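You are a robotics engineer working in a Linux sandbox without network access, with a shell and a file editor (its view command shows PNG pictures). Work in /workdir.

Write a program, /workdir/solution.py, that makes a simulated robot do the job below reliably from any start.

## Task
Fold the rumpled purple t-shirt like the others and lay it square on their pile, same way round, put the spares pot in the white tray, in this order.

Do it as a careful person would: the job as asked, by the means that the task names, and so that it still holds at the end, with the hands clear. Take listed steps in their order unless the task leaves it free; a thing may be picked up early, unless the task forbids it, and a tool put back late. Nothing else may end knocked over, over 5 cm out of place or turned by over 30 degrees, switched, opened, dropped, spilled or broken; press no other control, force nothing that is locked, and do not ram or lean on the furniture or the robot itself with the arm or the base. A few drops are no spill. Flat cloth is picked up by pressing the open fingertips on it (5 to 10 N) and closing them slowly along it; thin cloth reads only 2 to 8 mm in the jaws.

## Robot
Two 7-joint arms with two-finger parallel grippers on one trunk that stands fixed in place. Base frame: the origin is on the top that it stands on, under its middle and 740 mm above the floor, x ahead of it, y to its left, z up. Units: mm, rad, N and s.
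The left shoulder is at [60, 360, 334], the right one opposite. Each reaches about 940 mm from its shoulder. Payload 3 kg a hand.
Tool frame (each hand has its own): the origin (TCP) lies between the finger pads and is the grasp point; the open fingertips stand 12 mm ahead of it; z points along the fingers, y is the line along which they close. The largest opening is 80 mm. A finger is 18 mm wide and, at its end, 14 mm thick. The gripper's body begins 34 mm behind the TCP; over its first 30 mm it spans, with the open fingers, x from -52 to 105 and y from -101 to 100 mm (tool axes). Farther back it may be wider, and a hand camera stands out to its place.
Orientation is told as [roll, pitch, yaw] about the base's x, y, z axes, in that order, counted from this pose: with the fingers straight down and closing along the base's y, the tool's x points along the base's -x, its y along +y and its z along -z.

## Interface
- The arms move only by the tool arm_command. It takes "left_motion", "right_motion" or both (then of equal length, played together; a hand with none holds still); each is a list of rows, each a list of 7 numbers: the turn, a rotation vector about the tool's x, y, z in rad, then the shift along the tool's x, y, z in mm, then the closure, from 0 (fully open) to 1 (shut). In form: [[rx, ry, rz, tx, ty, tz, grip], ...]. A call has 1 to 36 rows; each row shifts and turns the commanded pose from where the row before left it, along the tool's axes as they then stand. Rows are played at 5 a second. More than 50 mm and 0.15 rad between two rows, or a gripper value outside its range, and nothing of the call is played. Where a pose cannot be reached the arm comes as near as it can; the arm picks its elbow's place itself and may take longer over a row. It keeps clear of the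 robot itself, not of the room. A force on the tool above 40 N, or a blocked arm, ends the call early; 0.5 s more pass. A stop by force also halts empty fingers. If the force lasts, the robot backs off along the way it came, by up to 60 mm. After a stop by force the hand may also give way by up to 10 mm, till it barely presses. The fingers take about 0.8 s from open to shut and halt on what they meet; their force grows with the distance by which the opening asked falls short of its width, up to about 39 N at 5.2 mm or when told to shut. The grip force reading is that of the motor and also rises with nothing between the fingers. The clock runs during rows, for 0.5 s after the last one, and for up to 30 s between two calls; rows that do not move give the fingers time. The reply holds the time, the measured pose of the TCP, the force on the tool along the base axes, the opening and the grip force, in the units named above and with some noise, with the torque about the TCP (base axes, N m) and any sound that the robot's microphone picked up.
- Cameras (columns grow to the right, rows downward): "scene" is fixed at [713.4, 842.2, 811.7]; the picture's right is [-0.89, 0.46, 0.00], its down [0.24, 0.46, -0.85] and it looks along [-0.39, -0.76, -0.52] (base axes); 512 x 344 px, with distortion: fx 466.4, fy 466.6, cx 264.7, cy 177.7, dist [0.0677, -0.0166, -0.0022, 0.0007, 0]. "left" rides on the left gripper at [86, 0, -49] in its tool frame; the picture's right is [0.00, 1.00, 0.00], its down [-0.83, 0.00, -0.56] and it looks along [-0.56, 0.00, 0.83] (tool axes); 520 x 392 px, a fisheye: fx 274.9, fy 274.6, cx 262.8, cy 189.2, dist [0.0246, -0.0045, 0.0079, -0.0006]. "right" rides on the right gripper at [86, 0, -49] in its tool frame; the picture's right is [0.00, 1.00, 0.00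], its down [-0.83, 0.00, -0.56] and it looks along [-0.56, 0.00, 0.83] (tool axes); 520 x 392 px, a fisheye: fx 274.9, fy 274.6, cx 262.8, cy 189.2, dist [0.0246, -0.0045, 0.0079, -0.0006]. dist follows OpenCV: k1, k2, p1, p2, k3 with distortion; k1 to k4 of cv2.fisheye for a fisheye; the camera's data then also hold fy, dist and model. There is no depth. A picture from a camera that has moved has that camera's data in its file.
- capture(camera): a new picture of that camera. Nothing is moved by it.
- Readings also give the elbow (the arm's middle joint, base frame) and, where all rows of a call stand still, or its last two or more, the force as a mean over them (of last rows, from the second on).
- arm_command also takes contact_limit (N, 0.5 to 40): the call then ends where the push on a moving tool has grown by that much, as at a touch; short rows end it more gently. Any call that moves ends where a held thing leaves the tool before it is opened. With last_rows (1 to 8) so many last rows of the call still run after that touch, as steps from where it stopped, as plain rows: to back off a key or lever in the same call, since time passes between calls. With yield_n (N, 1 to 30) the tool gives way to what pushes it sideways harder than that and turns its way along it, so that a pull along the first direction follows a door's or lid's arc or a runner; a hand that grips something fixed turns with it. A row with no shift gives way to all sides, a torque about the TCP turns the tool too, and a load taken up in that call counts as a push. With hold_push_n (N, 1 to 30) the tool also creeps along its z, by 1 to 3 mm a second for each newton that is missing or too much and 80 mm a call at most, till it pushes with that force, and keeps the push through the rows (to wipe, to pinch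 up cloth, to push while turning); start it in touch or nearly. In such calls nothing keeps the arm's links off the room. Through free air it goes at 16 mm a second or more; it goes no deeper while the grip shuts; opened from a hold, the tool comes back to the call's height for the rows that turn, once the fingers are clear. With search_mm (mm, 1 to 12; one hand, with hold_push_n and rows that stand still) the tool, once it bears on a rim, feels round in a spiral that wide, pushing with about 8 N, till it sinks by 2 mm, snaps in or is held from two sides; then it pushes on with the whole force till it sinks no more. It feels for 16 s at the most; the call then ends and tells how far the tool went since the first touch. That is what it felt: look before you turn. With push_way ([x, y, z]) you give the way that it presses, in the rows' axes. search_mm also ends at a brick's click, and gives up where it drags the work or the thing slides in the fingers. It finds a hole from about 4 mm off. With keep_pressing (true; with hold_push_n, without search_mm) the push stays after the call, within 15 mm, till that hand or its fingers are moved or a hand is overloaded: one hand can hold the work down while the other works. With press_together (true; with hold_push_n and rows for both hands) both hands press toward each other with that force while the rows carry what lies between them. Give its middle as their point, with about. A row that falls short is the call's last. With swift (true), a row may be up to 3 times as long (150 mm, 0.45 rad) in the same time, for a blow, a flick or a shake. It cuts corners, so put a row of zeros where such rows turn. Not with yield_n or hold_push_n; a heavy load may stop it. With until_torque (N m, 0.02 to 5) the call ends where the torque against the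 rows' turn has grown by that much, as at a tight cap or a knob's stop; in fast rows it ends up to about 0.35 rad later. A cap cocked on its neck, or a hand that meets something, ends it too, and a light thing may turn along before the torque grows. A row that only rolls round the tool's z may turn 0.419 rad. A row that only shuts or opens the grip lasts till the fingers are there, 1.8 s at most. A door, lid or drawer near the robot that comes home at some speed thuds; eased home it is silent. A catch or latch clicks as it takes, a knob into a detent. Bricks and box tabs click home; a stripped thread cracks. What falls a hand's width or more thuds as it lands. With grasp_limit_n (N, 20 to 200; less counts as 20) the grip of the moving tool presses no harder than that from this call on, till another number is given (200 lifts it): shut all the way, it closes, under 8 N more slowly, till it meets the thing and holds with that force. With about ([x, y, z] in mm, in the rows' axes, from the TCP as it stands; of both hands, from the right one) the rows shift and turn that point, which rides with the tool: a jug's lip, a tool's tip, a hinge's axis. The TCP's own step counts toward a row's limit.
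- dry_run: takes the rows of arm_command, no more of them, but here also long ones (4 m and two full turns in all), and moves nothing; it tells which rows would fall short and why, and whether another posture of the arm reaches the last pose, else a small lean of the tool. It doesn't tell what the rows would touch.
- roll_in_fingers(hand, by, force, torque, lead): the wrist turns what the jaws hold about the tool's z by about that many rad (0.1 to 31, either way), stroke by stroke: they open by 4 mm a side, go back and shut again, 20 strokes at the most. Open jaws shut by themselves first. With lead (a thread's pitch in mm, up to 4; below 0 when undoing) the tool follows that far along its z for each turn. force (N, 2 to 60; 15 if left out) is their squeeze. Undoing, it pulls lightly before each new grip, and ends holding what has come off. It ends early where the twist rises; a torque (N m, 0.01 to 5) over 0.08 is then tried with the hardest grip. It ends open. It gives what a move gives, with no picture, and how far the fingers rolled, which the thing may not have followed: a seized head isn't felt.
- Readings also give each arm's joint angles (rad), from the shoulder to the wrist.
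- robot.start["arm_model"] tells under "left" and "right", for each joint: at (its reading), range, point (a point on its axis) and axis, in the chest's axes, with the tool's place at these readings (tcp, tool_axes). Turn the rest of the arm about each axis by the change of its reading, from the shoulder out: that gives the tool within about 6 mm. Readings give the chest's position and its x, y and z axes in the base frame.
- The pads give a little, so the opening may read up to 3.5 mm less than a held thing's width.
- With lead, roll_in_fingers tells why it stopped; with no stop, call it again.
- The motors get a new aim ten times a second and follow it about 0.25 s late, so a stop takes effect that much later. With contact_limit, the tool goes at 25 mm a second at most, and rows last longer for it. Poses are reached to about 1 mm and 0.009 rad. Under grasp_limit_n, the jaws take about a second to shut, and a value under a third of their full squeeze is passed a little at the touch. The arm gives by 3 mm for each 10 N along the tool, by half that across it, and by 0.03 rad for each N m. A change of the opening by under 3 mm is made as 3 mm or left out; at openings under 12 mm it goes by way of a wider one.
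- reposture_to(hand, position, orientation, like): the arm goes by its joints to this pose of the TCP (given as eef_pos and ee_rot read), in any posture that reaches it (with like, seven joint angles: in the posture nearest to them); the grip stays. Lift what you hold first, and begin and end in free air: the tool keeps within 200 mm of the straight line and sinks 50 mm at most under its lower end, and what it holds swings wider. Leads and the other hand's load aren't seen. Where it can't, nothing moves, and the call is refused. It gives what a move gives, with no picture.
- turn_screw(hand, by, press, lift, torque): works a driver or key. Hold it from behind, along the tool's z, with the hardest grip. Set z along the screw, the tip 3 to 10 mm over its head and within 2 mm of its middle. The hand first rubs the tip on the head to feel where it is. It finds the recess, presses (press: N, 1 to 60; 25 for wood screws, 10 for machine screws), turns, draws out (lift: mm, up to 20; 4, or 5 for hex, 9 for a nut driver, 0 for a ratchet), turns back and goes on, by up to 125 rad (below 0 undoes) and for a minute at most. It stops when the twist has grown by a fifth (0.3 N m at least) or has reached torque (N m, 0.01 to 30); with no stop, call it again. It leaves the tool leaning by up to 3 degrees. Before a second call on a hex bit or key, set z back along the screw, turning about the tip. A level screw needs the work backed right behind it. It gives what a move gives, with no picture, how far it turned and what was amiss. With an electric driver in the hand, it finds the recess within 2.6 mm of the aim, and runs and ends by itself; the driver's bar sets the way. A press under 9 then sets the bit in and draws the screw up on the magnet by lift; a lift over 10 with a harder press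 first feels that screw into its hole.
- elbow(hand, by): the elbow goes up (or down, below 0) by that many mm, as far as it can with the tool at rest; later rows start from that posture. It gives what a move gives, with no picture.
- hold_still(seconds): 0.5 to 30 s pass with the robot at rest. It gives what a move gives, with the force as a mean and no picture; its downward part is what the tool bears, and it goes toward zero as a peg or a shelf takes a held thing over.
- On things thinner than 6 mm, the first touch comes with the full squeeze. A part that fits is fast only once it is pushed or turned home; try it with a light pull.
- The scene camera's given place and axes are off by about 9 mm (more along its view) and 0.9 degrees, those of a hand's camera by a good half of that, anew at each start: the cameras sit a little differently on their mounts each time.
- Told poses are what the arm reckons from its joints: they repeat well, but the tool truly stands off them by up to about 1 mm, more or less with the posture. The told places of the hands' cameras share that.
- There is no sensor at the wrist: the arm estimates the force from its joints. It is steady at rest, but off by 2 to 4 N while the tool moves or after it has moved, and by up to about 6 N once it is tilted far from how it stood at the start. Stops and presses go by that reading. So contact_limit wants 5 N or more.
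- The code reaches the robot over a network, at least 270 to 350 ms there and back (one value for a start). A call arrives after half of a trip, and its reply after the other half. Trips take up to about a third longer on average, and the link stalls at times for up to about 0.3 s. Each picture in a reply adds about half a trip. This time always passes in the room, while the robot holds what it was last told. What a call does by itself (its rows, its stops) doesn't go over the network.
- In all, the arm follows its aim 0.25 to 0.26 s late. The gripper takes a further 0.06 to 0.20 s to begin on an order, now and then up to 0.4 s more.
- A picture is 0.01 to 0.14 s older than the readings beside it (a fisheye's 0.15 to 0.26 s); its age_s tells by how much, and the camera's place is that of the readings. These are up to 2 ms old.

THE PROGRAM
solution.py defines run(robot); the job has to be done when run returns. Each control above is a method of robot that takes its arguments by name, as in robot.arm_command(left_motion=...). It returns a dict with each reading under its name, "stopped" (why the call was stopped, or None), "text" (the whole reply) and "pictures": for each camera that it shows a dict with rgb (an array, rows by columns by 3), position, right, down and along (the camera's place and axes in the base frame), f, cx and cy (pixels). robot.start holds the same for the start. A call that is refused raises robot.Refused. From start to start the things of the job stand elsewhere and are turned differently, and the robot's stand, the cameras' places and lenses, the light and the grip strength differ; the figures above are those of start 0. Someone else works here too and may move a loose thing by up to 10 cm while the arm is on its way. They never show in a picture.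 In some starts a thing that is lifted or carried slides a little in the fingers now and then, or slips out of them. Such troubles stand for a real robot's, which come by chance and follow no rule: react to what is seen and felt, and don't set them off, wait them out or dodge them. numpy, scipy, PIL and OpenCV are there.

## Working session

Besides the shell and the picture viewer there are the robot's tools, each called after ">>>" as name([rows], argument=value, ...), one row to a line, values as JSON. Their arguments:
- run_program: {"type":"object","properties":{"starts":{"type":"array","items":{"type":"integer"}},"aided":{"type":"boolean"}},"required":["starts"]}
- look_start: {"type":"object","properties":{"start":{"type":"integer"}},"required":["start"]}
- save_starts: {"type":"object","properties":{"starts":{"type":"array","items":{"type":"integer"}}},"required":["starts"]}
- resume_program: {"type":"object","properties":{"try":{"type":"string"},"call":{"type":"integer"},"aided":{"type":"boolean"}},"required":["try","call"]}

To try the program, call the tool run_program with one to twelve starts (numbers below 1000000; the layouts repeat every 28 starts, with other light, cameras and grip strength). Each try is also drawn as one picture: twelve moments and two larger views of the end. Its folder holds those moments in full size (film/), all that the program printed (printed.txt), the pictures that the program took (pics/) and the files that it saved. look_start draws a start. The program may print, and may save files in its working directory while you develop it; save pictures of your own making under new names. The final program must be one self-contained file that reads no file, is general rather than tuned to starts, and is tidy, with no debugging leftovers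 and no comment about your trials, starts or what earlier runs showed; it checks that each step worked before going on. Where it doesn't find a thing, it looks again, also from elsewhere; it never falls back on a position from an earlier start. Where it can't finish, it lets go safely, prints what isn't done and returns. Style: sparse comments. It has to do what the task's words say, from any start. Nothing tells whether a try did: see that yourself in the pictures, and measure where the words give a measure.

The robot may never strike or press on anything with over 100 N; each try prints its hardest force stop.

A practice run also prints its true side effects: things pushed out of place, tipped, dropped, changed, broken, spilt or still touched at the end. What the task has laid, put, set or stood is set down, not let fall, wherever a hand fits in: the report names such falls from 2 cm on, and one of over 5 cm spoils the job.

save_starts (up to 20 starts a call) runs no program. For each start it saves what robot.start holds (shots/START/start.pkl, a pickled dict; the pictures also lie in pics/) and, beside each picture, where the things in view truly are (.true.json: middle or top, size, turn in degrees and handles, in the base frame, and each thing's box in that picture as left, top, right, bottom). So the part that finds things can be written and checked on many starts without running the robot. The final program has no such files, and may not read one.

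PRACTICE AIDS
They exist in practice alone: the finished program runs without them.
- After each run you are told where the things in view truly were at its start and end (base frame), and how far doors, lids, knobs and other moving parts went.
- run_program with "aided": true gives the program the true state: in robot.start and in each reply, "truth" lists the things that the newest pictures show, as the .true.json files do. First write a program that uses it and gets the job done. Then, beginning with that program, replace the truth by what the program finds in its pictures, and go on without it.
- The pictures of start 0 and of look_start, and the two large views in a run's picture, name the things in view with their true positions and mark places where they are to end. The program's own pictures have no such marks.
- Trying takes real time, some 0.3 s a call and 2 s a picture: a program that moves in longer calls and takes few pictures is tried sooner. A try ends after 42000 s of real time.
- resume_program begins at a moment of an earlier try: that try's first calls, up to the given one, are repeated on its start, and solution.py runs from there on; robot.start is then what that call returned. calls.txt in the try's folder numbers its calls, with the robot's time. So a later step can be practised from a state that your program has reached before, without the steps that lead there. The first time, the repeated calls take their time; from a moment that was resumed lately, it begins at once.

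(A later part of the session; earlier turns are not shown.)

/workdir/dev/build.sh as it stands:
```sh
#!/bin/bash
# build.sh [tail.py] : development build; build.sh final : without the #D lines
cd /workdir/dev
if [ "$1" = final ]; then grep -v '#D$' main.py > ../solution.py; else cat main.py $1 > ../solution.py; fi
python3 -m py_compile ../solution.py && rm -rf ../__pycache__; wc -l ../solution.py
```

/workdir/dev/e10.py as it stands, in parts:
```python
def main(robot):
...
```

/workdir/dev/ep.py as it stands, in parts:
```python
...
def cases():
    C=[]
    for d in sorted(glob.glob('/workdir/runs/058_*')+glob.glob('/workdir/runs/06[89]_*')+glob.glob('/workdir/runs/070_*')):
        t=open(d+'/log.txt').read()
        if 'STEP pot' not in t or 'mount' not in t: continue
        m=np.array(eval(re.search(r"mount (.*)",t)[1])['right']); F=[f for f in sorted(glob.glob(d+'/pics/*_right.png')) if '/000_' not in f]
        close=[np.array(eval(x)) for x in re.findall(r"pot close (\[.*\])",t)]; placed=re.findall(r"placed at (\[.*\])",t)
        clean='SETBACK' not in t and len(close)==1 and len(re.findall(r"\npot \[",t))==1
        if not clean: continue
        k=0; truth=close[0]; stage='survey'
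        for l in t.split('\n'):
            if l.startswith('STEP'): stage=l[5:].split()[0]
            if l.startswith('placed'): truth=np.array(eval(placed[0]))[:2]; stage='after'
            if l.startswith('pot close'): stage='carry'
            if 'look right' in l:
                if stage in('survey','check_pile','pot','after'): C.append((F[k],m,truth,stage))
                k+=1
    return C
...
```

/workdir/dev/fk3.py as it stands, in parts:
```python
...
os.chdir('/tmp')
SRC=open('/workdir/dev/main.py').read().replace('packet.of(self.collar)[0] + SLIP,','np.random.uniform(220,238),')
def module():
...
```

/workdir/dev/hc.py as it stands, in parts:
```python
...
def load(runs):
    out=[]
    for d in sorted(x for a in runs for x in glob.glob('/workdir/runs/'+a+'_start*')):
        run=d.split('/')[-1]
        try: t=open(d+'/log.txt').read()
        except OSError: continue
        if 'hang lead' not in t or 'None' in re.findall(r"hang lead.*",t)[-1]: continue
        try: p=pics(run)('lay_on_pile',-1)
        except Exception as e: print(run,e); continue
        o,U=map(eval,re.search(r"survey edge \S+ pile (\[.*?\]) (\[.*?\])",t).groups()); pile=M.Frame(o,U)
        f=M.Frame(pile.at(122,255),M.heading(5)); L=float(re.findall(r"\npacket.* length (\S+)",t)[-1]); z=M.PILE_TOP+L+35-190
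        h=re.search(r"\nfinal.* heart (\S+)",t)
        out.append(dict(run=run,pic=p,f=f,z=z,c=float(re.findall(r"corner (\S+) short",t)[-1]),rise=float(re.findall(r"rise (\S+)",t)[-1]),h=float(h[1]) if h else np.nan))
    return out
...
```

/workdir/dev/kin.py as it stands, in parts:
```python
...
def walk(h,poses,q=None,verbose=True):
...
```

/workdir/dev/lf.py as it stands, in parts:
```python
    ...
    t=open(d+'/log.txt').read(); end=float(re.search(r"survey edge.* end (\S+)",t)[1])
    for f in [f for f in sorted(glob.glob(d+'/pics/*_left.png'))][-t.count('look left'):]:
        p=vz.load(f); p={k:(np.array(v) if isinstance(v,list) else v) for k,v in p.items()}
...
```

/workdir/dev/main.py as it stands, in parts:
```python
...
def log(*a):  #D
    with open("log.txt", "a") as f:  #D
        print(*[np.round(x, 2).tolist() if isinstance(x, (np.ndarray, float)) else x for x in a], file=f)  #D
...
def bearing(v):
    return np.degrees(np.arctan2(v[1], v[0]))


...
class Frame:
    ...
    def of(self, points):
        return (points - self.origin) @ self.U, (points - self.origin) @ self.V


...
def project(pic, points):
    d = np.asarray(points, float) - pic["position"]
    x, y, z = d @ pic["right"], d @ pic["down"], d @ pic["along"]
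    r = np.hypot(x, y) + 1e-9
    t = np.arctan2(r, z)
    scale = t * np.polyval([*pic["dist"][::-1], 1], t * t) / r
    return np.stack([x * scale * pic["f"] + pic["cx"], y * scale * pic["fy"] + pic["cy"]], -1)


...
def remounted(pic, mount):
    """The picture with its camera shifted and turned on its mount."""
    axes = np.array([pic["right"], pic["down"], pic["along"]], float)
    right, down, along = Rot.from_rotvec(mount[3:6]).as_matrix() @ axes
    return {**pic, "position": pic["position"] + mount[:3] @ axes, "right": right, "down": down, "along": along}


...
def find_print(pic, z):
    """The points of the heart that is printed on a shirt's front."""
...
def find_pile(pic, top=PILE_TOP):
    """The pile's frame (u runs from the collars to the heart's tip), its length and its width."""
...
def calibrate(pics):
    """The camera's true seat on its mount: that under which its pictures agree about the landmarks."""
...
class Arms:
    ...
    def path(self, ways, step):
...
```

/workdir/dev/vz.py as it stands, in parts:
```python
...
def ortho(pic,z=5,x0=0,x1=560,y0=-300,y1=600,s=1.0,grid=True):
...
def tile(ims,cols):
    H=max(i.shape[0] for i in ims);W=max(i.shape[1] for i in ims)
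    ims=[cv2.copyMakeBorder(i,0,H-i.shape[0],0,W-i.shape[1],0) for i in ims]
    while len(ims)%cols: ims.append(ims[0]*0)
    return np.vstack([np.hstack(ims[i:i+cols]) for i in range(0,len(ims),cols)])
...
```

View /tmp/m.png

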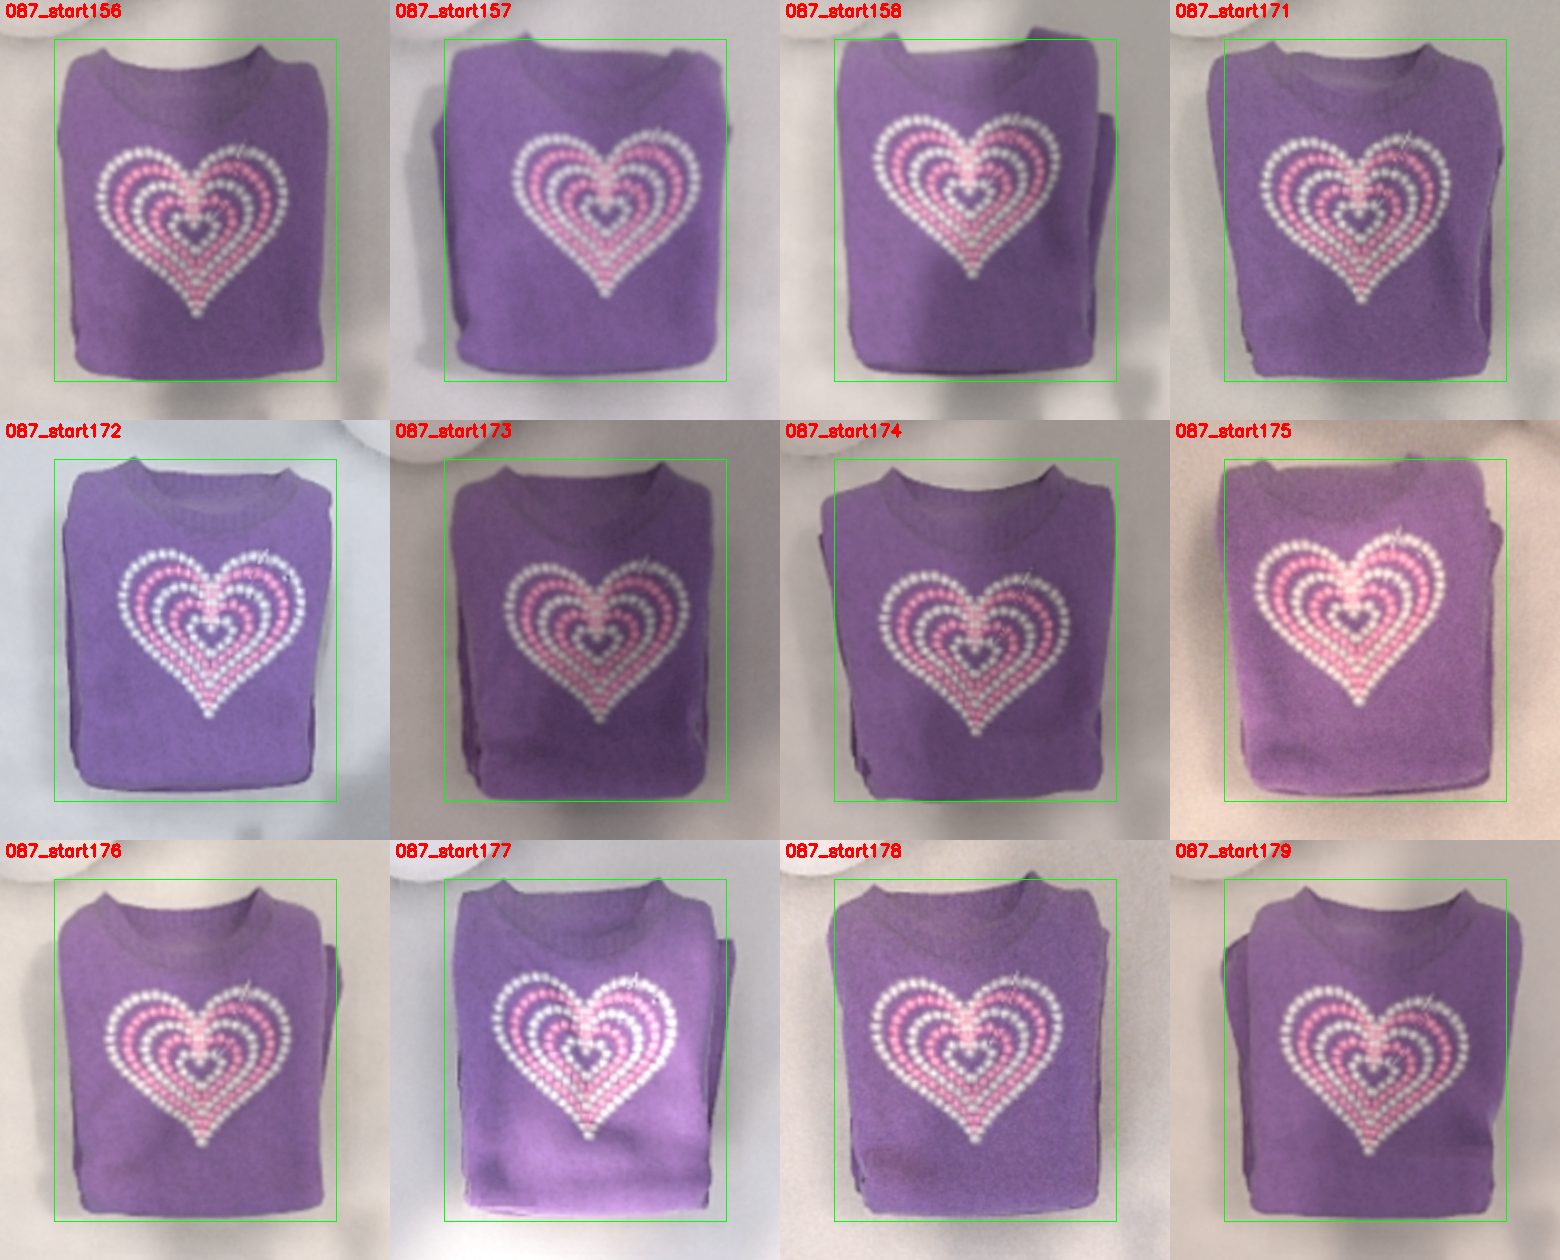

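```bash
cd /workdir/runs; for n in 087_start158 087_start174 073_start159 073_start167; do echo == $n; grep -B5 -A4 "TEXT.*force on the tool" $n/log.txt | cut -c1-330; done; echo; grep -B3 -A6 "SETBACK" 087_start156/log.txt | cut -c1-260
```

```text
== 087_start158
  l n=13 t=75.2 [407.1, 123.0, 99.7] off [-0.86, 0.11, -0.3] w 48.3 F [0.1, 1.1, 0.8] q [0.6, 0.1, -0.0, 2.7, -0.0, 0.4, -1.0]
  l n=10 t=79.4 [408.1, 122.6, 15.3] off [0.14, -0.29, 3.0] w 2.9 F [1.2, 1.9, 1.4] q [0.6, 0.4, -0.0, 2.6, 0.1, 0.1, -1.0]
STEP spread
  l n=24 t=80.3 [408.4, 122.4, 14.5] off [-151.6, -164.68, -212.5] w 2.9 F [1.2, 1.3, 7.7] q [0.6, 0.4, -0.0, 2.6, 0.1, 0.1, -1.0]
  r n=24 t=80.3 [220.0, -75.4, 80.9] off [-355.0, -40.48, -39.1] w 2.3 F [-0.3, -1.6, 0.7] q [0.3, 0.1, 0.6, 2.8, 0.5, 0.6, -1.1]
   TEXT stopped in row 1 (left hand): the force on the tool passed its limit at 46 N (the readings are from after the stop); the commanded pose is now the measured one ['stops so far: 1, the hardest at 46 N', 'stopped in row 1 (left hand): the force on the tool passed its limit at 46 N (the readings are from after the stop); the
  l n=26 t=86.3 [560.3, 285.8, 227.2] off [0.3, -1.28, 0.2] w 2.9 F [0.6, -2.2, -2.2] q [0.4, 0.3, -0.4, 1.9, 0.2, 1.5, -1.5]
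  r n=26 t=86.3 [576.5, -34.0, 121.2] off [1.5, 0.92, 1.2] w 2.5 F [-0.3, 2.7, -0.9] q [0.2, 0.6, 0.3, 1.7, -0.0, 1.1, -1.0]
  l n=12 t=89.5 [246.5, 286.4, 135.4] off [0.5, -0.68, 0.4] w 2.9 F [1.7, -1.2, -0.9] q [0.5, -0.3, -0.3, 3.0, 0.0, 1.0, -1.3]
  r n=12 t=89.5 [264.5, -34.0, 34.7] off [0.5, 0.92, 0.7] w 2.5 F [-2.2, 1.0, 1.0] q [0.4, 0.4, 0.5, 2.6, 0.2, 0.5, -0.9]
--
  r n=3 t=264.1 [163.7, -74.8, 24.8] off [0.52, -0.36, -0.2] w 36.1 F [-1.0, -2.1, 1.9] q [0.9, 0.3, 0.2, 2.7, 0.8, 0.7, 0.2]
  r n=17 t=268.2 [338.6, -320.3, 60.9] off [0.6, -0.3, -0.1] w 36.1 F [-0.1, -1.9, 0.1] q [0.4, 0.2, -0.3, 2.6, 0.2, 1.0, -0.0]
   look right []
   tray 0.68 [336.0, -316.0]
  r n=6 t=271.5 [338.3, -320.0, 29.1] off [0.3, 0.0, 2.1] w 36.1 F [-0.9, -2.7, 1.2] q [0.4, 0.3, -0.3, 2.6, 0.2, 0.9, -0.1]
   TEXT stopped in row 6 (right hand): the force on the tool changed by as much as was asked; the commanded pose now lies on the row's line, as far along as the tool got ['stops so far: 1, the hardest at 46 N', "stopped in row 6 (right hand): the force on the tool changed by as much as was asked; the commanded pose now lies on t
placed at [338.3, -320.0, 29.1]
  r n=3 t=273.1 [338.3, -320.0, 29.0] off [0.0, 0.0, -0.1] w 48.1 F [-1.0, -2.6, 0.3] q [0.4, 0.3, -0.3, 2.6, 0.2, 0.9, -0.1]
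  r n=7 t=275.2 [473.8, -320.4, 170.8] off [0.11, -0.41, 0.77] w 48.1 F [-1.2, -1.2, 0.2] q [0.4, 0.3, -0.3, 2.2, 0.1, 1.4, -0.0]
  r settle t=277.0 [403.3, -269.3, 331.8] q [0.2, -0.2, -0.0, 2.3, 0.1, 1.7, 0.2] dev 0.01 None
== 087_start174
   look left []
   cuff 0.89
cuff [224.37, -12.31] [-0.08, 1.0] [225.57, -15.18] [229.0, -13.0]
  l n=2 t=41.1 [224.6, -1.6, 89.7] off [0.13, -0.37, -0.3] w 47.8 F [-1.2, -1.8, 1.6] q [0.8, 0.1, 0.3, 2.7, -0.1, 0.3, -0.3]
  l n=10 t=44.7 [224.3, -0.8, 12.7] off [-0.17, 0.43, 0.4] w 14.0 F [1.1, -0.9, 3.1] q [1.0, 0.4, 0.1, 2.7, -0.4, 0.1, -0.0]
   TEXT stopped in row 9 (left hand): the force on the tool passed its limit at 40 N (the readings are from after the stop); the commanded pose is now the measured one ['stops so far: 1, the hardest at 40 N', 'stopped in row 9 (left hand): the force on the tool passed its limit at 40 N (the readings are from after the stop); the
  l n=2 t=46.4 [225.3, -1.5, 12.6] off [0.83, -0.27, 0.3] w 3.1 F [1.1, -0.6, 3.4] q [1.0, 0.4, 0.1, 2.7, -0.4, 0.1, -0.1]
  l n=16 t=50.6 [391.7, 31.9, 660.1] off [0.7, 0.28, 0.1] w 3.1 F [1.3, -1.1, 0.7] q [0.7, -0.4, -0.1, 1.8, 0.4, 1.4, -0.9]
STEP take_hem
  r n=7 t=53.7 [537.9, -72.9, 190.9] off [-0.55, -1.28, 0.9] w 80.0 F [-2.3, -1.8, 0.9] q [0.0, 0.6, 0.3, 1.7, 0.6, 1.6, -2.4]
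--
  r n=3 t=271.6 [203.6, -172.9, 25.0] off [-0.03, -0.06, 0.0] w 36.5 F [-1.4, -0.6, 1.4] q [0.4, 0.3, 0.3, 2.8, 0.6, 0.7, 0.2]
  r n=15 t=275.5 [344.6, -314.1, 60.5] off [0.6, -0.1, -0.5] w 36.5 F [-1.8, -0.1, -1.5] q [0.2, 0.2, -0.0, 2.6, 0.1, 1.0, 0.0]
   look right []
   tray 0.81 [342.0, -312.0]
  r n=6 t=278.9 [345.0, -313.5, 28.7] off [1.0, 0.5, 1.7] w 36.5 F [-3.7, -1.1, 3.4] q [0.2, 0.3, -0.0, 2.6, 0.1, 0.9, 0.0]
   TEXT stopped in row 6 (right hand): the force on the tool changed by as much as was asked; the commanded pose now lies on the row's line, as far along as the tool got ['stops so far: 1, the hardest at 40 N', "stopped in row 6 (right hand): the force on the tool changed by as much as was asked; the commanded pose now lies on t
placed at [345.0, -313.5, 28.7]
  r n=3 t=280.7 [345.0, -313.5, 28.6] off [0.0, 0.0, -0.1] w 47.5 F [-3.8, -1.1, 2.7] q [0.2, 0.3, -0.0, 2.6, 0.1, 0.9, 0.0]
  r n=7 t=283.1 [479.5, -313.7, 169.9] off [-1.04, -0.38, 0.38] w 47.5 F [-3.8, 0.0, 1.3] q [0.1, 0.3, -0.1, 2.1, 0.1, 1.4, 0.0]
  r settle t=284.9 [405.0, -267.9, 331.6] q [0.2, -0.2, 0.0, 2.3, 0.1, 1.7, 0.2] dev 0.01 None
== 073_start159
  l n=6 t=124.4 [477.8, -72.0, -125.8] off [-0.3, 0.42, 0.02] w 2.5 F [-1.4, 0.8, -3.1] q [0.3, 1.7, 0.3, 0.9, 1.0, 1.6, 0.6]
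  r n=10 t=128.1 [470.3, -361.5, 15.1] off [0.89, -0.04, 2.8] w 0.0 F [0.2, -0.9, 6.2] q [-0.3, 0.4, 0.2, 2.6, -0.5, 0.1, -1.2]
   EMPTY ['right']
  r n=3 t=129.5 [469.4, -361.7, 49.8] off [-0.01, -0.24, -0.2] w 30.0 F [0.3, -0.3, -0.5] q [-0.4, 0.3, 0.3, 2.7, -0.4, 0.2, -1.3]
  r n=9 t=135.5 [465.6, -355.2, 15.9] off [0.49, 0.74, 3.6] w 3.6 F [-0.5, 0.0, 1.8] q [-0.2, 0.4, 0.2, 2.6, -0.5, 0.1, -1.2]
   TEXT stopped in row 9 (right hand): the force on the tool passed its limit at 48 N (the readings are from after the stop); the commanded pose is now the measured one ['stops so far: 1, the hardest at 48 N', 'stopped in row 9 (right hand): the force on the tool passed its limit at 48 N (the readings are from after the stop); t
  r n=1 t=136.6 [466.3, -355.7, 14.8] off [1.19, 0.24, 2.5] w 3.8 F [-4.1, 0.0, 21.0] q [-0.2, 0.4, 0.2, 2.6, -0.5, 0.1, -1.2]
far fold 61.79 79.6 release -110.34 -51.29
  l n=35 t=144.4 [317.6, -34.3, 82.6] off [0.32, 0.3, 0.6] w 2.5 F [-0.4, -1.9, -1.9] q [-0.1, 0.6, 0.8, 2.5, 1.6, 0.7, -3.5]
  r n=35 t=144.4 [354.9, -330.2, 25.3] off [-0.31, 0.07, -0.7] w 3.6 F [1.5, -0.7, 1.1] q [-0.4, 0.2, 0.4, 2.8, -0.3, 0.3, -1.3]
--
  r n=3 t=256.3 [111.0, -583.0, 25.4] off [0.03, -0.19, 0.4] w 37.0 F [0.6, 0.5, 5.2] q [-1.0, 0.2, -0.2, 2.8, -0.7, 0.7, -0.1]
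  r n=10 t=259.2 [286.0, -549.9, 60.4] off [0.0, 0.1, -0.6] w 37.0 F [-0.2, -2.1, 0.7] q [-0.7, 0.2, 0.1, 2.6, -0.5, 0.9, -0.2]
   look right []
   tray 0.74 [278.0, -552.0]
  r n=6 t=262.5 [286.0, -549.9, 29.5] off [0.0, 0.1, 2.5] w 37.0 F [0.2, -0.5, 3.4] q [-0.7, 0.3, 0.1, 2.6, -0.5, 0.9, -0.1]
   TEXT stopped in row 6 (right hand): the force on the tool changed by as much as was asked; the commanded pose now lies on the row's line, as far along as the tool got ['stops so far: 1, the hardest at 48 N', "stopped in row 6 (right hand): the force on the tool changed by as much as was asked; the commanded pose now lies on t
placed at [286.0, -549.9, 29.5]
  r n=3 t=264.2 [286.0, -549.9, 29.4] off [0.0, 0.0, -0.1] w 48.1 F [0.0, -0.3, 3.6] q [-0.7, 0.3, 0.1, 2.6, -0.5, 0.9, -0.1]
  r n=7 t=266.4 [421.7, -549.4, 170.5] off [0.31, 0.45, 0.07] w 48.1 F [0.4, -1.3, 2.5] q [-0.6, 0.2, 0.2, 2.2, -0.3, 1.3, -0.2]
  r settle t=268.7 [404.6, -567.6, 331.2] q [-0.4, -0.1, 0.0, 2.2, -0.2, 1.6, -0.4] dev 0.02 None
== 073_start167
   look left []
   cuff 0.46
cuff [304.74, -60.57] [0.17, 0.98] [303.0, -63.07] [306.0, -62.0]
  l n=2 t=41.0 [305.9, -48.7, 90.4] off [0.48, 0.58, 0.4] w 48.3 F [1.5, -0.1, 1.2] q [0.8, 0.3, 0.2, 2.5, -0.2, 0.4, -0.6]
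  l n=10 t=43.4 [305.5, -48.5, 12.8] off [0.08, 0.78, 0.5] w 48.3 F [1.8, 0.5, 1.4] q [0.8, 0.5, 0.1, 2.4, -0.3, 0.2, -0.5]
   TEXT stopped in row 7 (left hand): the force on the tool passed its limit at 40 N (the readings are from after the stop); the commanded pose is now the measured one ['stops so far: 1, the hardest at 40 N', 'stopped in row 7 (left hand): the force on the tool passed its limit at 40 N (the readings are from after the stop); the
  l n=4 t=51.2 [305.9, -49.5, 12.7] off [0.48, -0.22, 0.4] w 3.1 F [3.0, 3.1, 3.4] q [0.8, 0.5, 0.1, 2.4, -0.3, 0.2, -0.5]
  l n=16 t=55.3 [389.7, 35.2, 660.2] off [0.7, -0.95, 0.2] w 3.1 F [1.5, 0.0, -1.4] q [0.6, -0.4, -0.0, 1.8, 0.4, 1.5, -0.9]
STEP take_hem
  r n=7 t=57.8 [536.5, -65.6, 190.3] off [0.05, 1.49, 0.3] w 80.1 F [0.3, -0.3, 1.9] q [0.1, 0.6, 0.3, 1.7, 0.6, 1.6, -2.4]
--
  r n=3 t=252.5 [245.9, -367.3, 25.0] off [-0.14, 0.74, 0.0] w 36.4 F [1.0, -0.5, 1.6] q [-0.0, 0.2, -0.0, 2.9, -0.0, 0.7, -0.0]
  r n=18 t=256.9 [204.1, -147.7, 61.4] off [0.1, 0.3, 0.4] w 36.4 F [1.4, -0.9, -0.1] q [0.3, 0.1, 0.4, 2.8, 0.6, 0.8, 0.2]
   look right []
   tray 0.49 [210.0, -148.0]
  r n=6 t=260.3 [203.9, -148.1, 28.5] off [-0.1, -0.1, 1.5] w 36.4 F [0.9, 0.1, 2.5] q [0.3, 0.3, 0.4, 2.8, 0.5, 0.7, 0.2]
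   TEXT stopped in row 6 (right hand): the force on the tool changed by as much as was asked; the commanded pose now lies on the row's line, as far along as the tool got ['stops so far: 1, the hardest at 40 N', "stopped in row 6 (right hand): the force on the tool changed by as much as was asked; the commanded pose now lies on t
placed at [203.9, -148.1, 28.5]
  r n=3 t=261.9 [203.9, -148.0, 28.4] off [0.0, 0.1, -0.1] w 47.6 F [1.0, 0.5, 1.7] q [0.3, 0.3, 0.4, 2.8, 0.5, 0.7, 0.2]
  r n=7 t=264.3 [339.8, -147.1, 170.2] off [0.37, 1.36, 0.88] w 47.6 F [0.0, -1.1, 0.5] q [0.2, 0.0, 0.3, 2.5, 0.3, 1.2, 0.3]
  r settle t=265.9 [403.8, -263.9, 331.4] q [0.2, -0.2, 0.0, 2.3, 0.1, 1.7, 0.2] dev 0.02 None

  r n=3 t=254.1 [84.9, -82.2, 24.8] off [0.35, -0.08, -0.2] w 37.2 F [2.5, -1.0, 0.5] q [1.1, 0.3, 0.1, 2.8, 0.9, 0.7, 0.2]
  r n=20 t=256.4 [227.1, -106.4, 42.1] off [-164.9, 167.6, -18.9] w 0.0 F [0.2, -2.4, 1.0] q [0.9, 0.3, -0.1, 2.6, 0.6, 0.9, 0.2]
   TEXT stopped in row 8 (right hand): the held thing left the tool; the commanded pose is now the measured one ['stopped in row 8 (right hand): the held thing left the tool; the commanded pose is now the measured one']
SETBACK what was held slipped from the fingers
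  r n=3 t=258.2 [227.0, -106.5, 42.0] off [-0.1, -0.1, -0.1] w 47.6 F [0.1, -2.7, 0.8] q [0.9, 0.3, -0.1, 2.6, 0.6, 0.9, 0.2]
  r n=7 t=260.6 [362.2, -100.3, 182.8] off [-0.37, -0.1, 0.1] w 47.6 F [0.2, -1.8, 0.7] q [0.8, 0.1, -0.2, 2.3, 0.3, 1.3, 0.3]
  r settle t=262.8 [403.3, -269.3, 331.2] q [0.2, -0.2, -0.0, 2.3, 0.1, 1.7, 0.2] dev 0.0 None
   look right []
   tray 0.78 [396.0, -274.0]
  r settle t=265.2 [403.3, -269.0, 331.0] q [0.2, -0.2, -0.0, 2.3, 0.1, 1.7, 0.2] dev 0.0 None
--
  r n=3 t=279.7 [166.7, -100.1, 24.4] off [-0.08, -0.24, -0.6] w 36.7 F [0.4, -0.9, 1.2] q [0.6, 0.3, 0.4, 2.8, 0.7, 0.6, 0.3]
  r n=17 t=281.6 [241.1, -121.8, 44.3] off [-154.9, 152.2, -16.7] w 0.0 F [-0.7, -3.0, 1.5] q [0.5, 0.3, 0.3, 2.7, 0.5, 0.8, 0.3]
   TEXT stopped in row 6 (right hand): the held thing left the tool; the commanded pose is now the measured one ['stopped in row 6 (right hand): the held thing left the tool; the commanded pose is now the measured one']
SETBACK what was held slipped from the fingers
  r n=3 t=283.4 [241.0, -121.9, 44.2] off [-0.1, -0.1, -0.1] w 47.6 F [-1.0, -3.1, 1.2] q [0.5, 0.3, 0.3, 2.7, 0.5, 0.8, 0.3]
  r n=7 t=285.6 [375.9, -122.2, 185.6] off [-0.52, -0.41, 0.31] w 47.6 F [1.7, -2.1, 0.8] q [0.4, 0.1, 0.2, 2.3, 0.3, 1.3, 0.3]
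  r settle t=287.2 [402.8, -268.4, 331.2] q [0.2, -0.2, 0.0, 2.3, 0.1, 1.7, 0.2] dev 0.0 None
   look right []
   tray 0.76 [396.0, -274.0]
  r settle t=289.8 [402.9, -268.2, 331.3] q [0.2, -0.2, 0.0, 2.3, 0.1, 1.7, 0.2] dev 0.0 None
```

```bash
cd /workdir/dev; ./build.sh final; cd ..; grep -n "log(\|#D\|open(\|truth" solution.py; awk 'length>120' solution.py; grep -n "#" solution.py; python3 -m pyflakes solution.py 2>&1 | head; python3 - <<'E'
import ast,collections
s=open('/workdir/solution.py').read(); t=ast.parse(s)
use=collections.Counter(n.id for n in ast.walk(t) if isinstance(n,ast.Name) and isinstance(n.ctx,ast.Load))+collections.Counter(n.attr for n in ast.walk(t) if isinstance(n,ast.Attribute))
for n in ast.walk(t):
    if isinstance(n,(ast.FunctionDef,ast.ClassDef)) and not use[n.name] and n.name not in('run','__init__'): print('unused def',n.name)
    if isinstance(n,ast.FunctionDef):
        loads={m.id for m in ast.walk(n) if isinstance(m,ast.Name) and isinstance(m.ctx,ast.Load)}
        for m in ast.walk(n):
            if isinstance(m,ast.Name) and isinstance(m.ctx,ast.Store) and m.id not in loads and m.id!='_': print('unused',n.name,m.id)
for n in t.body:
    if isinstance(n,ast.Assign):
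        for m in ast.walk(n):
            if isinstance(m,ast.Name) and isinstance(m.ctx,ast.Store) and not use[m.id]: print('unused const',m.id)
E
sed -n 26,56p solution.py; md5sum solution.py
```

```text
1093 ../solution.py
201:    r, g, b = np.moveaxis(np.log(image), 2, 0)
220:    return np.log(np.asarray(pic["rgb"], np.float32).mean(2) + 8)
30:PLEATED = 430.0  # a shorter diagonal from the neck to the hem shows a pleat across the back
31:SLEEVE_TIP = (-80.0, 240.0)  # from the neck, along and across the shirt
33:STRIP_WIDTH = 165.0  # narrower than the pile, as the side folds open a little while the packet hangs
34:TAPER = 12.0  # by which the strip is narrower at the hem, so that this stays hidden under the chest
35:SLIP = 14.0  # by which the packet's collar half grows when the fingers gather its fold
36:INSET = (22.0, 30.0)  # of the left and the right hand from the packet's sides
53:# ---------------------------------------------------------------- geometry
159:# ---------------------------------------------------------------- cameras
243:# ---------------------------------------------------------------- finding things
454:# ---------------------------------------------------------------- moving
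587:# ---------------------------------------------------------------- the job
python3.13: No module named pyflakes
unused set_pot_down Q
UP = np.array([0.0, 0.0, 1.0])
AJAR, SHUT = 0.4, 1.0

SHIRT_LENGTH, SHIRT_HALF_WIDTH = 411.0, 140.0
PLEATED = 430.0  # a shorter diagonal from the neck to the hem shows a pleat across the back
SLEEVE_TIP = (-80.0, 240.0)  # from the neck, along and across the shirt
FOLDED_LENGTH, FOLDED_WIDTH, PILE_TOP = 227.0, 187.0, 41.0
STRIP_WIDTH = 165.0  # narrower than the pile, as the side folds open a little while the packet hangs
TAPER = 12.0  # by which the strip is narrower at the hem, so that this stays hidden under the chest
SLIP = 14.0  # by which the packet's collar half grows when the fingers gather its fold
INSET = (22.0, 30.0)  # of the left and the right hand from the packet's sides
POT_MIDDLE, POT_GRIP, GRIP_OVER_RIM = 17.0, 25.0, 39.0
TRAY_HALF = np.array([65.0, 50.0])


class Setback(Exception):
    """A step did not work."""


class Blocked(Setback):
    """A move fell short."""


class Missed(Setback):
    """A grasp came up empty and disturbed nothing, so the step can be repeated."""


# ---------------------------------------------------------------- geometry

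def unit(v):
    return np.asarray(v, float) / norm(v)
b7009464990ad0e2ae5a0d9669dcfa72  solution.py
```

>>> run_program(starts=[180,181,182,183,184,185,186,187,188,189,190,191])

```text
start 180: the program ran to its end; ended at 274 s after 113 calls; force stops 0; side effects: none; picture: runs/088_start180/film.png
truly, at the start (base frame, mm): purple t-shirt middle [284.0, 91.0, 22.0], its own corners (two of the hem, then the upper outer ends) [[339.0, 96.0, 3.0], [278.0, 87.0, 2.0], [273.0, 161.0, 1.0], [287.0, -32.0, 2.0]], the middle of its top edge [229.0, 73.0, 2.0], 22% lying open; spares pot middle [48.0, -167.0, 17.0], turned -101.0 degrees; order tray top [300.0, -259.0, 4.0], turned 111.0 degrees; white tray middle [300.0, -259.0, 11.0], turned 111.0 degrees
truly, at the end (base frame, mm): purple t-shirt middle [280.0, 484.0, 56.0], its own corners (two of the hem, then the upper outer ends) [[199.0, 440.0, 45.0], [200.0, 512.0, 48.0], [230.0, 421.0, 75.0], [236.0, 537.0, 61.0]], the middle of its top edge [167.0, 483.0, 43.0], 25% lying open; spares pot middle [298.0, -264.0, 21.0], turned -170.0 degrees; order tray top [300.0, -259.0, 4.0], turned 111.0 degrees; white tray middle [300.0, -259.0, 11.0], turned 111.0 degrees; folded purple t-shirt middle [275.0, 485.0, 31.0], turned 91.0 degrees; folded purple t-shirt middle [265.0, 481.0, 10.0], turned 89.0 degrees

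start 181: the program ran to its end; ended at 282 s after 143 calls; force stops 0; side effects: none; picture: runs/088_start181/film.png
truly, at the start (base frame, mm): purple t-shirt middle [280.0, 43.0, 22.0], its own corners (two of the hem, then the upper outer ends) [[334.0, 54.0, 3.0], [274.0, 39.0, 2.0], [263.0, 111.0, 1.0], [295.0, -79.0, 2.0]], the middle of its top edge [227.0, 20.0, 2.0], 22% lying open; spares pot middle [120.0, -233.0, 17.0], turned 157.0 degrees; order tray top [307.0, -194.0, 4.0], turned -44.0 degrees; white tray middle [307.0, -194.0, 11.0], turned -44.0 degrees
truly, at the end (base frame, mm): purple t-shirt middle [282.0, 491.0, 55.0], its own corners (two of the hem, then the upper outer ends) [[181.0, 446.0, 47.0], [177.0, 550.0, 43.0], [240.0, 441.0, 60.0], [251.0, 557.0, 55.0]], the middle of its top edge [175.0, 490.0, 43.0], 26% lying open; spares pot middle [308.0, -196.0, 21.0], turned 135.0 degrees; order tray top [307.0, -194.0, 4.0], turned -44.0 degrees; white tray middle [307.0, -194.0, 11.0], turned -44.0 degrees; folded purple t-shirt middle [275.0, 485.0, 31.0], turned 91.0 degrees; folded purple t-shirt middle [265.0, 481.0, 10.0], turned 89.0 degrees

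start 182: the program ran to its end; ended at 287 s after 113 calls; force stops 0; side effects: none; picture: runs/088_start182/film.png
truly, at the start (base frame, mm): purple t-shirt middle [300.0, -230.0, 22.0], its own corners (two of the hem, then the upper outer ends) [[355.0, -222.0, 3.0], [295.0, -234.0, 2.0], [286.0, -161.0, 1.0], [310.0, -352.0, 2.0]], the middle of its top edge [246.0, -251.0, 2.0], 22% lying open; spares pot middle [153.0, -620.0, 17.0], turned 41.0 degrees; order tray top [336.0, -552.0, 4.0], turned 117.0 degrees; white tray middle [336.0, -552.0, 11.0], turned 117.0 degrees
truly, at the end (base frame, mm): purple t-shirt middle [277.0, 187.0, 55.0], its own corners (two of the hem, then the upper outer ends) [[193.0, 150.0, 45.0], [189.0, 215.0, 46.0], [219.0, 131.0, 63.0], [244.0, 245.0, 54.0]], the middle of its top edge [162.0, 194.0, 43.0], 25% lying open; spares pot middle [334.0, -553.0, 21.0], turned 41.0 degrees; order tray top [336.0, -552.0, 4.0], turned 117.0 degrees; white tray middle [336.0, -552.0, 11.0], turned 117.0 degrees; folded purple t-shirt middle [275.0, 185.0, 31.0], turned 91.0 degrees; folded purple t-shirt middle [265.0, 181.0, 10.0], turned 88.0 degrees

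start 183: the program ran to its end; ended at 273 s after 115 calls; force stops 0; side effects: none; picture: runs/088_start183/film.png
truly, at the start (base frame, mm): purple t-shirt middle [242.0, 20.0, 22.0], its own corners (two of the hem, then the upper outer ends) [[295.0, 36.0, 3.0], [237.0, 15.0, 2.0], [218.0, 86.0, 1.0], [269.0, -100.0, 2.0]], the middle of its top edge [191.0, -8.0, 2.0], 22% lying open; spares pot middle [168.0, -202.0, 17.0], turned 45.0 degrees; order tray top [316.0, -244.0, 4.0], turned -169.0 degrees; white tray middle [316.0, -244.0, 11.0], turned -169.0 degrees
truly, at the end (base frame, mm): purple t-shirt middle [277.0, 485.0, 57.0], its own corners (two of the hem, then the upper outer ends) [[202.0, 450.0, 44.0], [207.0, 511.0, 59.0], [224.0, 432.0, 70.0], [235.0, 542.0, 63.0]], the middle of its top edge [163.0, 482.0, 43.0], 26% lying open; spares pot middle [317.0, -246.0, 21.0], turned 14.0 degrees; order tray top [316.0, -244.0, 4.0], turned -169.0 degrees; white tray middle [316.0, -244.0, 11.0], turned -169.0 degrees; folded purple t-shirt middle [275.0, 485.0, 31.0], turned 91.0 degrees; folded purple t-shirt middle [265.0, 481.0, 10.0], turned 89.0 degrees

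start 184: the program ran to its end; ended at 264 s after 113 calls; force stops 0; side effects: none; picture: runs/088_start184/film.png
truly, at the start (base frame, mm): purple t-shirt middle [277.0, 143.0, 22.0], its own corners (two of the hem, then the upper outer ends) [[330.0, 159.0, 3.0], [272.0, 138.0, 2.0], [253.0, 209.0, 1.0], [304.0, 23.0, 2.0]], the middle of its top edge [226.0, 115.0, 2.0], 22% lying open; spares pot middle [86.0, -82.0, 17.0], turned -57.0 degrees; order tray top [394.0, -273.0, 4.0], turned 95.0 degrees; white tray middle [394.0, -273.0, 11.0], turned 95.0 degrees
truly, at the end (base frame, mm): purple t-shirt middle [273.0, 484.0, 55.0], its own corners (two of the hem, then the upper outer ends) [[189.0, 433.0, 46.0], [204.0, 526.0, 47.0], [218.0, 421.0, 64.0], [206.0, 539.0, 57.0]], the middle of its top edge [156.0, 482.0, 34.0], 26% lying open; spares pot middle [394.0, -276.0, 21.0], turned -67.0 degrees; order tray top [394.0, -273.0, 4.0], turned 95.0 degrees; white tray middle [394.0, -273.0, 11.0], turned 95.0 degrees; folded purple t-shirt middle [275.0, 485.0, 31.0], turned 91.0 degrees; folded purple t-shirt middle [265.0, 481.0, 10.0], turned 89.0 degrees

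start 185: the program ran to its end; ended at 273 s after 113 calls; force stops 0; side effects: none; picture: runs/088_start185/film.png
truly, at the start (base frame, mm): purple t-shirt middle [237.0, 117.0, 22.0], its own corners (two of the hem, then the upper outer ends) [[291.0, 129.0, 3.0], [231.0, 113.0, 2.0], [218.0, 185.0, 1.0], [255.0, -4.0, 2.0]], the middle of its top edge [184.0, 93.0, 2.0], 22% lying open; spares pot middle [139.0, -145.0, 17.0], turned 121.0 degrees; order tray top [302.0, -216.0, 4.0], turned 92.0 degrees; white tray middle [302.0, -216.0, 11.0], turned 92.0 degrees
truly, at the end (base frame, mm): purple t-shirt middle [272.0, 486.0, 55.0], its own corners (two of the hem, then the upper outer ends) [[190.0, 436.0, 46.0], [199.0, 533.0, 46.0], [216.0, 444.0, 65.0], [205.0, 534.0, 57.0]], the middle of its top edge [157.0, 490.0, 34.0], 27% lying open; spares pot middle [302.0, -218.0, 21.0], turned 111.0 degrees; order tray top [302.0, -216.0, 4.0], turned 92.0 degrees; white tray middle [302.0, -216.0, 11.0], turned 92.0 degrees; folded purple t-shirt middle [275.0, 485.0, 31.0], turned 91.0 degrees; folded purple t-shirt middle [265.0, 481.0, 10.0], turned 89.0 degrees

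start 186: the program ran to its end; ended at 258 s after 113 calls; force stops 0; side effects: none; picture: runs/088_start186/film.png
truly, at the start (base frame, mm): purple t-shirt middle [212.0, 24.0, 22.0], its own corners (two of the hem, then the upper outer ends) [[261.0, 51.0, 3.0], [209.0, 18.0, 2.0], [175.0, 83.0, 1.0], [265.0, -87.0, 1.0]], the middle of its top edge [169.0, -15.0, 2.0], 22% lying open; spares pot middle [118.0, -141.0, 17.0], turned 32.0 degrees; order tray top [335.0, -316.0, 4.0], turned 65.0 degrees; white tray middle [335.0, -316.0, 11.0], turned 65.0 degrees
truly, at the end (base frame, mm): purple t-shirt middle [276.0, 485.0, 56.0], its own corners (two of the hem, then the upper outer ends) [[194.0, 432.0, 52.0], [211.0, 527.0, 54.0], [225.0, 425.0, 69.0], [241.0, 550.0, 65.0]], the middle of its top edge [156.0, 490.0, 37.0], 26% lying open; spares pot middle [337.0, -318.0, 21.0], turned 11.0 degrees; order tray top [335.0, -316.0, 4.0], turned 65.0 degrees; white tray middle [335.0, -316.0, 11.0], turned 65.0 degrees; folded purple t-shirt middle [275.0, 485.0, 31.0], turned 91.0 degrees

start 187: the program ran to its end; ended at 259 s after 113 calls; force stops 0; side effects: none; picture: runs/088_start187/film.png
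truly, at the start (base frame, mm): purple t-shirt middle [302.0, -194.0, 22.0], its own corners (two of the hem, then the upper outer ends) [[357.0, -183.0, 3.0], [296.0, -198.0, 2.0], [285.0, -126.0, 1.0], [316.0, -316.0, 2.0]], the middle of its top edge [249.0, -217.0, 2.0], 22% lying open; spares pot middle [112.0, -581.0, 17.0], turned -134.0 degrees; order tray top [286.0, -548.0, 4.0], turned 104.0 degrees; white tray middle [286.0, -548.0, 11.0], turned 104.0 degrees
truly, at the end (base frame, mm): purple t-shirt middle [276.0, 186.0, 56.0], its own corners (two of the hem, then the upper outer ends) [[191.0, 155.0, 44.0], [205.0, 235.0, 46.0], [217.0, 126.0, 66.0], [242.0, 244.0, 66.0]], the middle of its top edge [155.0, 185.0, 36.0], 26% lying open; spares pot middle [285.0, -550.0, 21.0], turned -114.0 degrees; order tray top [286.0, -548.0, 4.0], turned 104.0 degrees; white tray middle [286.0, -548.0, 11.0], turned 104.0 degrees; folded purple t-shirt middle [275.0, 185.0, 31.0], turned 91.0 degrees; folded purple t-shirt middle [265.0, 181.0, 10.0], turned 89.0 degrees

start 188: the program ran to its end; ended at 295 s after 130 calls; force stops 0; side effects: none; picture: runs/088_start188/film.png
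truly, at the start (base frame, mm): purple t-shirt middle [286.0, 78.0, 22.0], its own corners (two of the hem, then the upper outer ends) [[340.0, 92.0, 3.0], [281.0, 73.0, 2.0], [265.0, 145.0, 1.0], [309.0, -43.0, 2.0]], the middle of its top edge [235.0, 52.0, 2.0], 22% lying open; spares pot middle [288.0, -369.0, 17.0], turned 28.0 degrees; order tray top [178.0, -149.0, 4.0], turned 20.0 degrees
truly, at the end (base frame, mm): purple t-shirt middle [280.0, 485.0, 55.0], its own corners (two of the hem, then the upper outer ends) [[192.0, 440.0, 47.0], [200.0, 525.0, 54.0], [237.0, 423.0, 66.0], [235.0, 534.0, 56.0]], the middle of its top edge [161.0, 487.0, 43.0], 27% lying open; spares pot middle [179.0, -150.0, 21.0], turned 41.0 degrees; order tray top [178.0, -149.0, 4.0], turned 20.0 degrees; white tray middle [178.0, -149.0, 11.0], turned 20.0 degrees; folded purple t-shirt middle [275.0, 485.0, 31.0], turned 91.0 degrees; folded purple t-shirt middle [265.0, 481.0, 10.0], turned 89.0 degrees

start 189: the program ran to its end; ended at 282 s after 115 calls; force stops 0; side effects: none; picture: runs/088_start189/film.png
truly, at the start (base frame, mm): purple t-shirt middle [277.0, 157.0, 22.0], its own corners (two of the hem, then the upper outer ends) [[322.0, 189.0, 3.0], [274.0, 150.0, 2.0], [233.0, 211.0, 1.0], [343.0, 53.0, 2.0]], the middle of its top edge [239.0, 113.0, 2.0], 22% lying open; spares pot middle [104.0, -213.0, 17.0], turned 63.0 degrees; order tray top [321.0, -135.0, 4.0], turned 125.0 degrees; white tray middle [321.0, -135.0, 11.0], turned 125.0 degrees
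truly, at the end (base frame, mm): purple t-shirt middle [281.0, 489.0, 57.0], its own corners (two of the hem, then the upper outer ends) [[192.0, 445.0, 49.0], [194.0, 526.0, 56.0], [247.0, 435.0, 66.0], [246.0, 554.0, 59.0]], the middle of its top edge [180.0, 491.0, 44.0], 25% lying open; spares pot middle [325.0, -143.0, 21.0], turned 13.0 degrees; order tray top [324.0, -139.0, 4.0], turned 124.0 degrees; white tray middle [324.0, -139.0, 11.0], turned 124.0 degrees; folded purple t-shirt middle [275.0, 485.0, 31.0], turned 91.0 degrees; folded purple t-shirt middle [265.0, 481.0, 10.0], turned 89.0 degrees

start 190: the program ran to its end; ended at 281 s after 115 calls; force stops 0; side effects: none; picture: runs/088_start190/film.png
truly, at the start (base frame, mm): purple t-shirt middle [266.0, -175.0, 22.0], its own corners (two of the hem, then the upper outer ends) [[321.0, -166.0, 3.0], [261.0, -179.0, 2.0], [251.0, -106.0, 1.0], [277.0, -297.0, 2.0]], the middle of its top edge [212.0, -196.0, 2.0], 22% lying open; spares pot middle [54.0, -631.0, 17.0], turned 17.0 degrees; order tray top [228.0, -585.0, 4.0], turned 71.0 degrees; white tray middle [228.0, -585.0, 11.0], turned 71.0 degrees
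truly, at the end (base frame, mm): purple t-shirt middle [276.0, 187.0, 58.0], its own corners (two of the hem, then the upper outer ends) [[206.0, 108.0, 43.0], [207.0, 225.0, 54.0], [238.0, 134.0, 75.0], [226.0, 251.0, 66.0]], the middle of its top edge [171.0, 189.0, 43.0], 25% lying open; spares pot middle [227.0, -586.0, 21.0], turned 27.0 degrees; order tray top [228.0, -585.0, 4.0], turned 71.0 degrees; white tray middle [228.0, -585.0, 11.0], turned 71.0 degrees; folded purple t-shirt middle [275.0, 185.0, 31.0], turned 91.0 degrees; folded purple t-shirt middle [265.0, 181.0, 10.0], turned 89.0 degrees

start 191: the program ran to its end; ended at 269 s after 113 calls; force stops 0; side effects: none; picture: runs/088_start191/film.png
truly, at the start (base frame, mm): purple t-shirt middle [216.0, 87.0, 22.0], its own corners (two of the hem, then the upper outer ends) [[269.0, 104.0, 3.0], [211.0, 82.0, 2.0], [192.0, 153.0, 1.0], [244.0, -33.0, 2.0]], the middle of its top edge [165.0, 59.0, 2.0], 22% lying open; spares pot middle [146.0, -230.0, 17.0], turned 54.0 degrees; order tray top [189.0, -124.0, 4.0], turned 172.0 degrees
truly, at the end (base frame, mm): purple t-shirt middle [279.0, 487.0, 55.0], its own corners (two of the hem, then the upper outer ends) [[197.0, 450.0, 46.0], [192.0, 521.0, 44.0], [229.0, 429.0, 67.0], [228.0, 542.0, 57.0]], the middle of its top edge [159.0, 494.0, 41.0], 26% lying open; spares pot middle [187.0, -126.0, 21.0], turned 24.0 degrees; order tray top [189.0, -124.0, 4.0], turned 172.0 degrees; white tray middle [189.0, -124.0, 11.0], turned 172.0 degrees; folded purple t-shirt middle [276.0, 485.0, 31.0], turned 91.0 degrees; folded purple t-shirt middle [266.0, 481.0, 10.0], turned 89.0 degrees
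```

```bash
cd /workdir/dev; cat /workdir/runs/088*/printed.txt; cat > topf.py <<'E'
"""topf.py RUN : the finished piles of tries without a log."""
import sys,glob,types,numpy as np,cv2
sys.path.insert(0,'/workdir/dev'); import vz
M=types.ModuleType('m'); exec(open('/workdir/dev/main.py').read(),M.__dict__); M.log=lambda *a:None
L=lambda f:{k:(np.array(v) if isinstance(v,list) else v) for k,v in vz.load(f).items()}
ims=[]
for d in sorted(glob.glob('/workdir/runs/'+sys.argv[1]+'_start*')):
    F=[f for f in sorted(glob.glob(d+'/pics/*_left.png')) if '/000_' not in f]
    m=M.calibrate([L(f) for f in F[:4]]); p=M.remounted(L(F[-1]),m); py=185 if p['position'][1]<330 else 485
    pile=M.find_pile(p,59); h=M.find_print(p,59).mean(0)
    print(d.split('/')[-1],pile[0].origin.round(),'turn %.1f size %.0f %.0f heart %.0f'%(M.bearing(pile[0].U),pile[1],pile[2],pile[0].of(h)[1]),'left pics',len(F),'right pics',len(glob.glob(d+'/pics/*_right.png'))-1)
    im=vz.ortho(p,56,135,415,py-130,py+130,1.5,grid=False); im=np.clip((im/255.)**0.7*255,0,255).astype(np.uint8)
    s=im.shape[1]/260; cv2.rectangle(im,(int((130-94)*s),int((275-114-135)*s)),(int((130+94)*s),int((275+114-135)*s)),(0,255,0),1)
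    cv2.putText(im,d.split('/')[-1],(5,16),0,0.55,(0,0,255),2); ims.append(im)
cv2.imwrite('/tmp/m.png',vz.tile(ims,4))
E
python3 topf.py 088; for n in 181 188; do echo == $n; tail -n +84 /workdir/runs/088_start$n/calls.txt | awk '{printf "%s:%s(%s) ", $1,$4,$2}'; echo; done
```

```text
088_start180 [274. 482.] turn 0.0 size 223 181 heart -8 left pics 17 right pics 15
088_start181 [276. 490.] turn -2.7 size 224 196 heart -2 left pics 17 right pics 20
088_start182 [273. 186.] turn -2.4 size 228 188 heart -6 left pics 17 right pics 15
088_start183 [273. 483.] turn -1.2 size 229 192 heart -4 left pics 17 right pics 15
088_start184 [273. 480.] turn 0.0 size 224 183 heart -9 left pics 17 right pics 15
088_start185 [273. 488.] turn 2.9 size 221 190 heart -1 left pics 17 right pics 15
088_start186 [272. 480.] turn 0.0 size 223 185 heart -4 left pics 17 right pics 15
088_start187 [273. 184.] turn 0.6 size 220 174 heart -0 left pics 17 right pics 15
088_start188 [273. 484.] turn -2.2 size 227 189 heart -9 left pics 17 right pics 20
088_start189 [276. 488.] turn 0.0 size 219 193 heart -6 left pics 17 right pics 15
088_start190 [275. 185.] turn -1.6 size 222 186 heart -3 left pics 17 right pics 15
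088_start191 [273. 490.] turn 0.0 size 230 188 heart -6 left pics 17 right pics 15
== 181
84:reposture_to(219.7) 85:arm_command(220.9) 86:reposture_to(223.6) 87:arm_command(224.8) 88:capture(225.1) 89:reposture_to(226.7) 90:capture(227.0) 91:reposture_to(228.8) 92:capture(229.1) 93:reposture_to(230.7) 94:capture(231.0) 95:dry_run(232.1) 96:dry_run(232.4) 97:dry_run(232.7) 98:dry_run(233.0) 99:dry_run(233.3) 100:dry_run(233.6) 101:dry_run(233.9) 102:dry_run(234.2) 103:dry_run(234.5) 104:dry_run(234.8) 105:dry_run(235.1) 106:dry_run(235.4) 107:dry_run(235.7) 108:dry_run(236.0) 109:dry_run(236.3) 110:reposture_to(238.1) 111:arm_command(239.5) 112:capture(239.8) 113:arm_command(241.2) 114:capture(241.5) 115:arm_command(243.1) 116:arm_command(245.2) 117:reposture_to(246.7) 118:arm_command(248.1) 119:capture(248.4) 120:reposture_to(250.3) 121:capture(250.6) 122:reposture_to(252.2) 123:capture(252.5) 124:dry_run(253.6) 125:reposture_to(255.1) 126:arm_command(256.5) 127:capture(256.8) 128:arm_command(258.2) 129:capture(258.5) 130:arm_command(261.7) 131:arm_command(264.7) 132:arm_command(267.7) 133:capture(268.0) 134:arm_command(270.9) 135:arm_command(272.5) 136:arm_command(274.7) 137:reposture_to(276.4) 138:arm_command(277.4) 139:capture(277.7) 140:reposture_to(279.6) 141:capture(279.9) 142:reposture_to(281.6) 143:capture(281.9) 
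== 188
84:reposture_to(224.1) 85:arm_command(225.3) 86:reposture_to(228.0) 87:arm_command(229.2) 88:capture(229.6) 89:reposture_to(231.1) 90:capture(231.4) 91:reposture_to(233.3) 92:capture(233.6) 93:reposture_to(235.6) 94:capture(235.9) 95:dry_run(237.2) 96:reposture_to(239.2) 97:arm_command(240.7) 98:capture(241.0) 99:arm_command(242.4) 100:capture(242.7) 101:arm_command(245.8) 102:arm_command(249.7) 103:arm_command(253.0) 104:arm_command(254.8) 105:arm_command(257.8) 106:reposture_to(259.2) 107:capture(259.5) 108:reposture_to(261.3) 109:capture(261.7) 110:reposture_to(264.4) 111:capture(264.8) 112:dry_run(265.9) 113:reposture_to(267.8) 114:arm_command(269.2) 115:capture(269.5) 116:arm_command(270.9) 117:capture(271.2) 118:arm_command(274.4) 119:arm_command(278.0) 120:arm_command(280.8) 121:capture(281.1) 122:arm_command(284.1) 123:arm_command(285.9) 124:arm_command(288.3) 125:reposture_to(289.9) 126:capture(290.2) 127:reposture_to(292.1) 128:capture(292.4) 129:reposture_to(294.4) 130:capture(294.7) 
```

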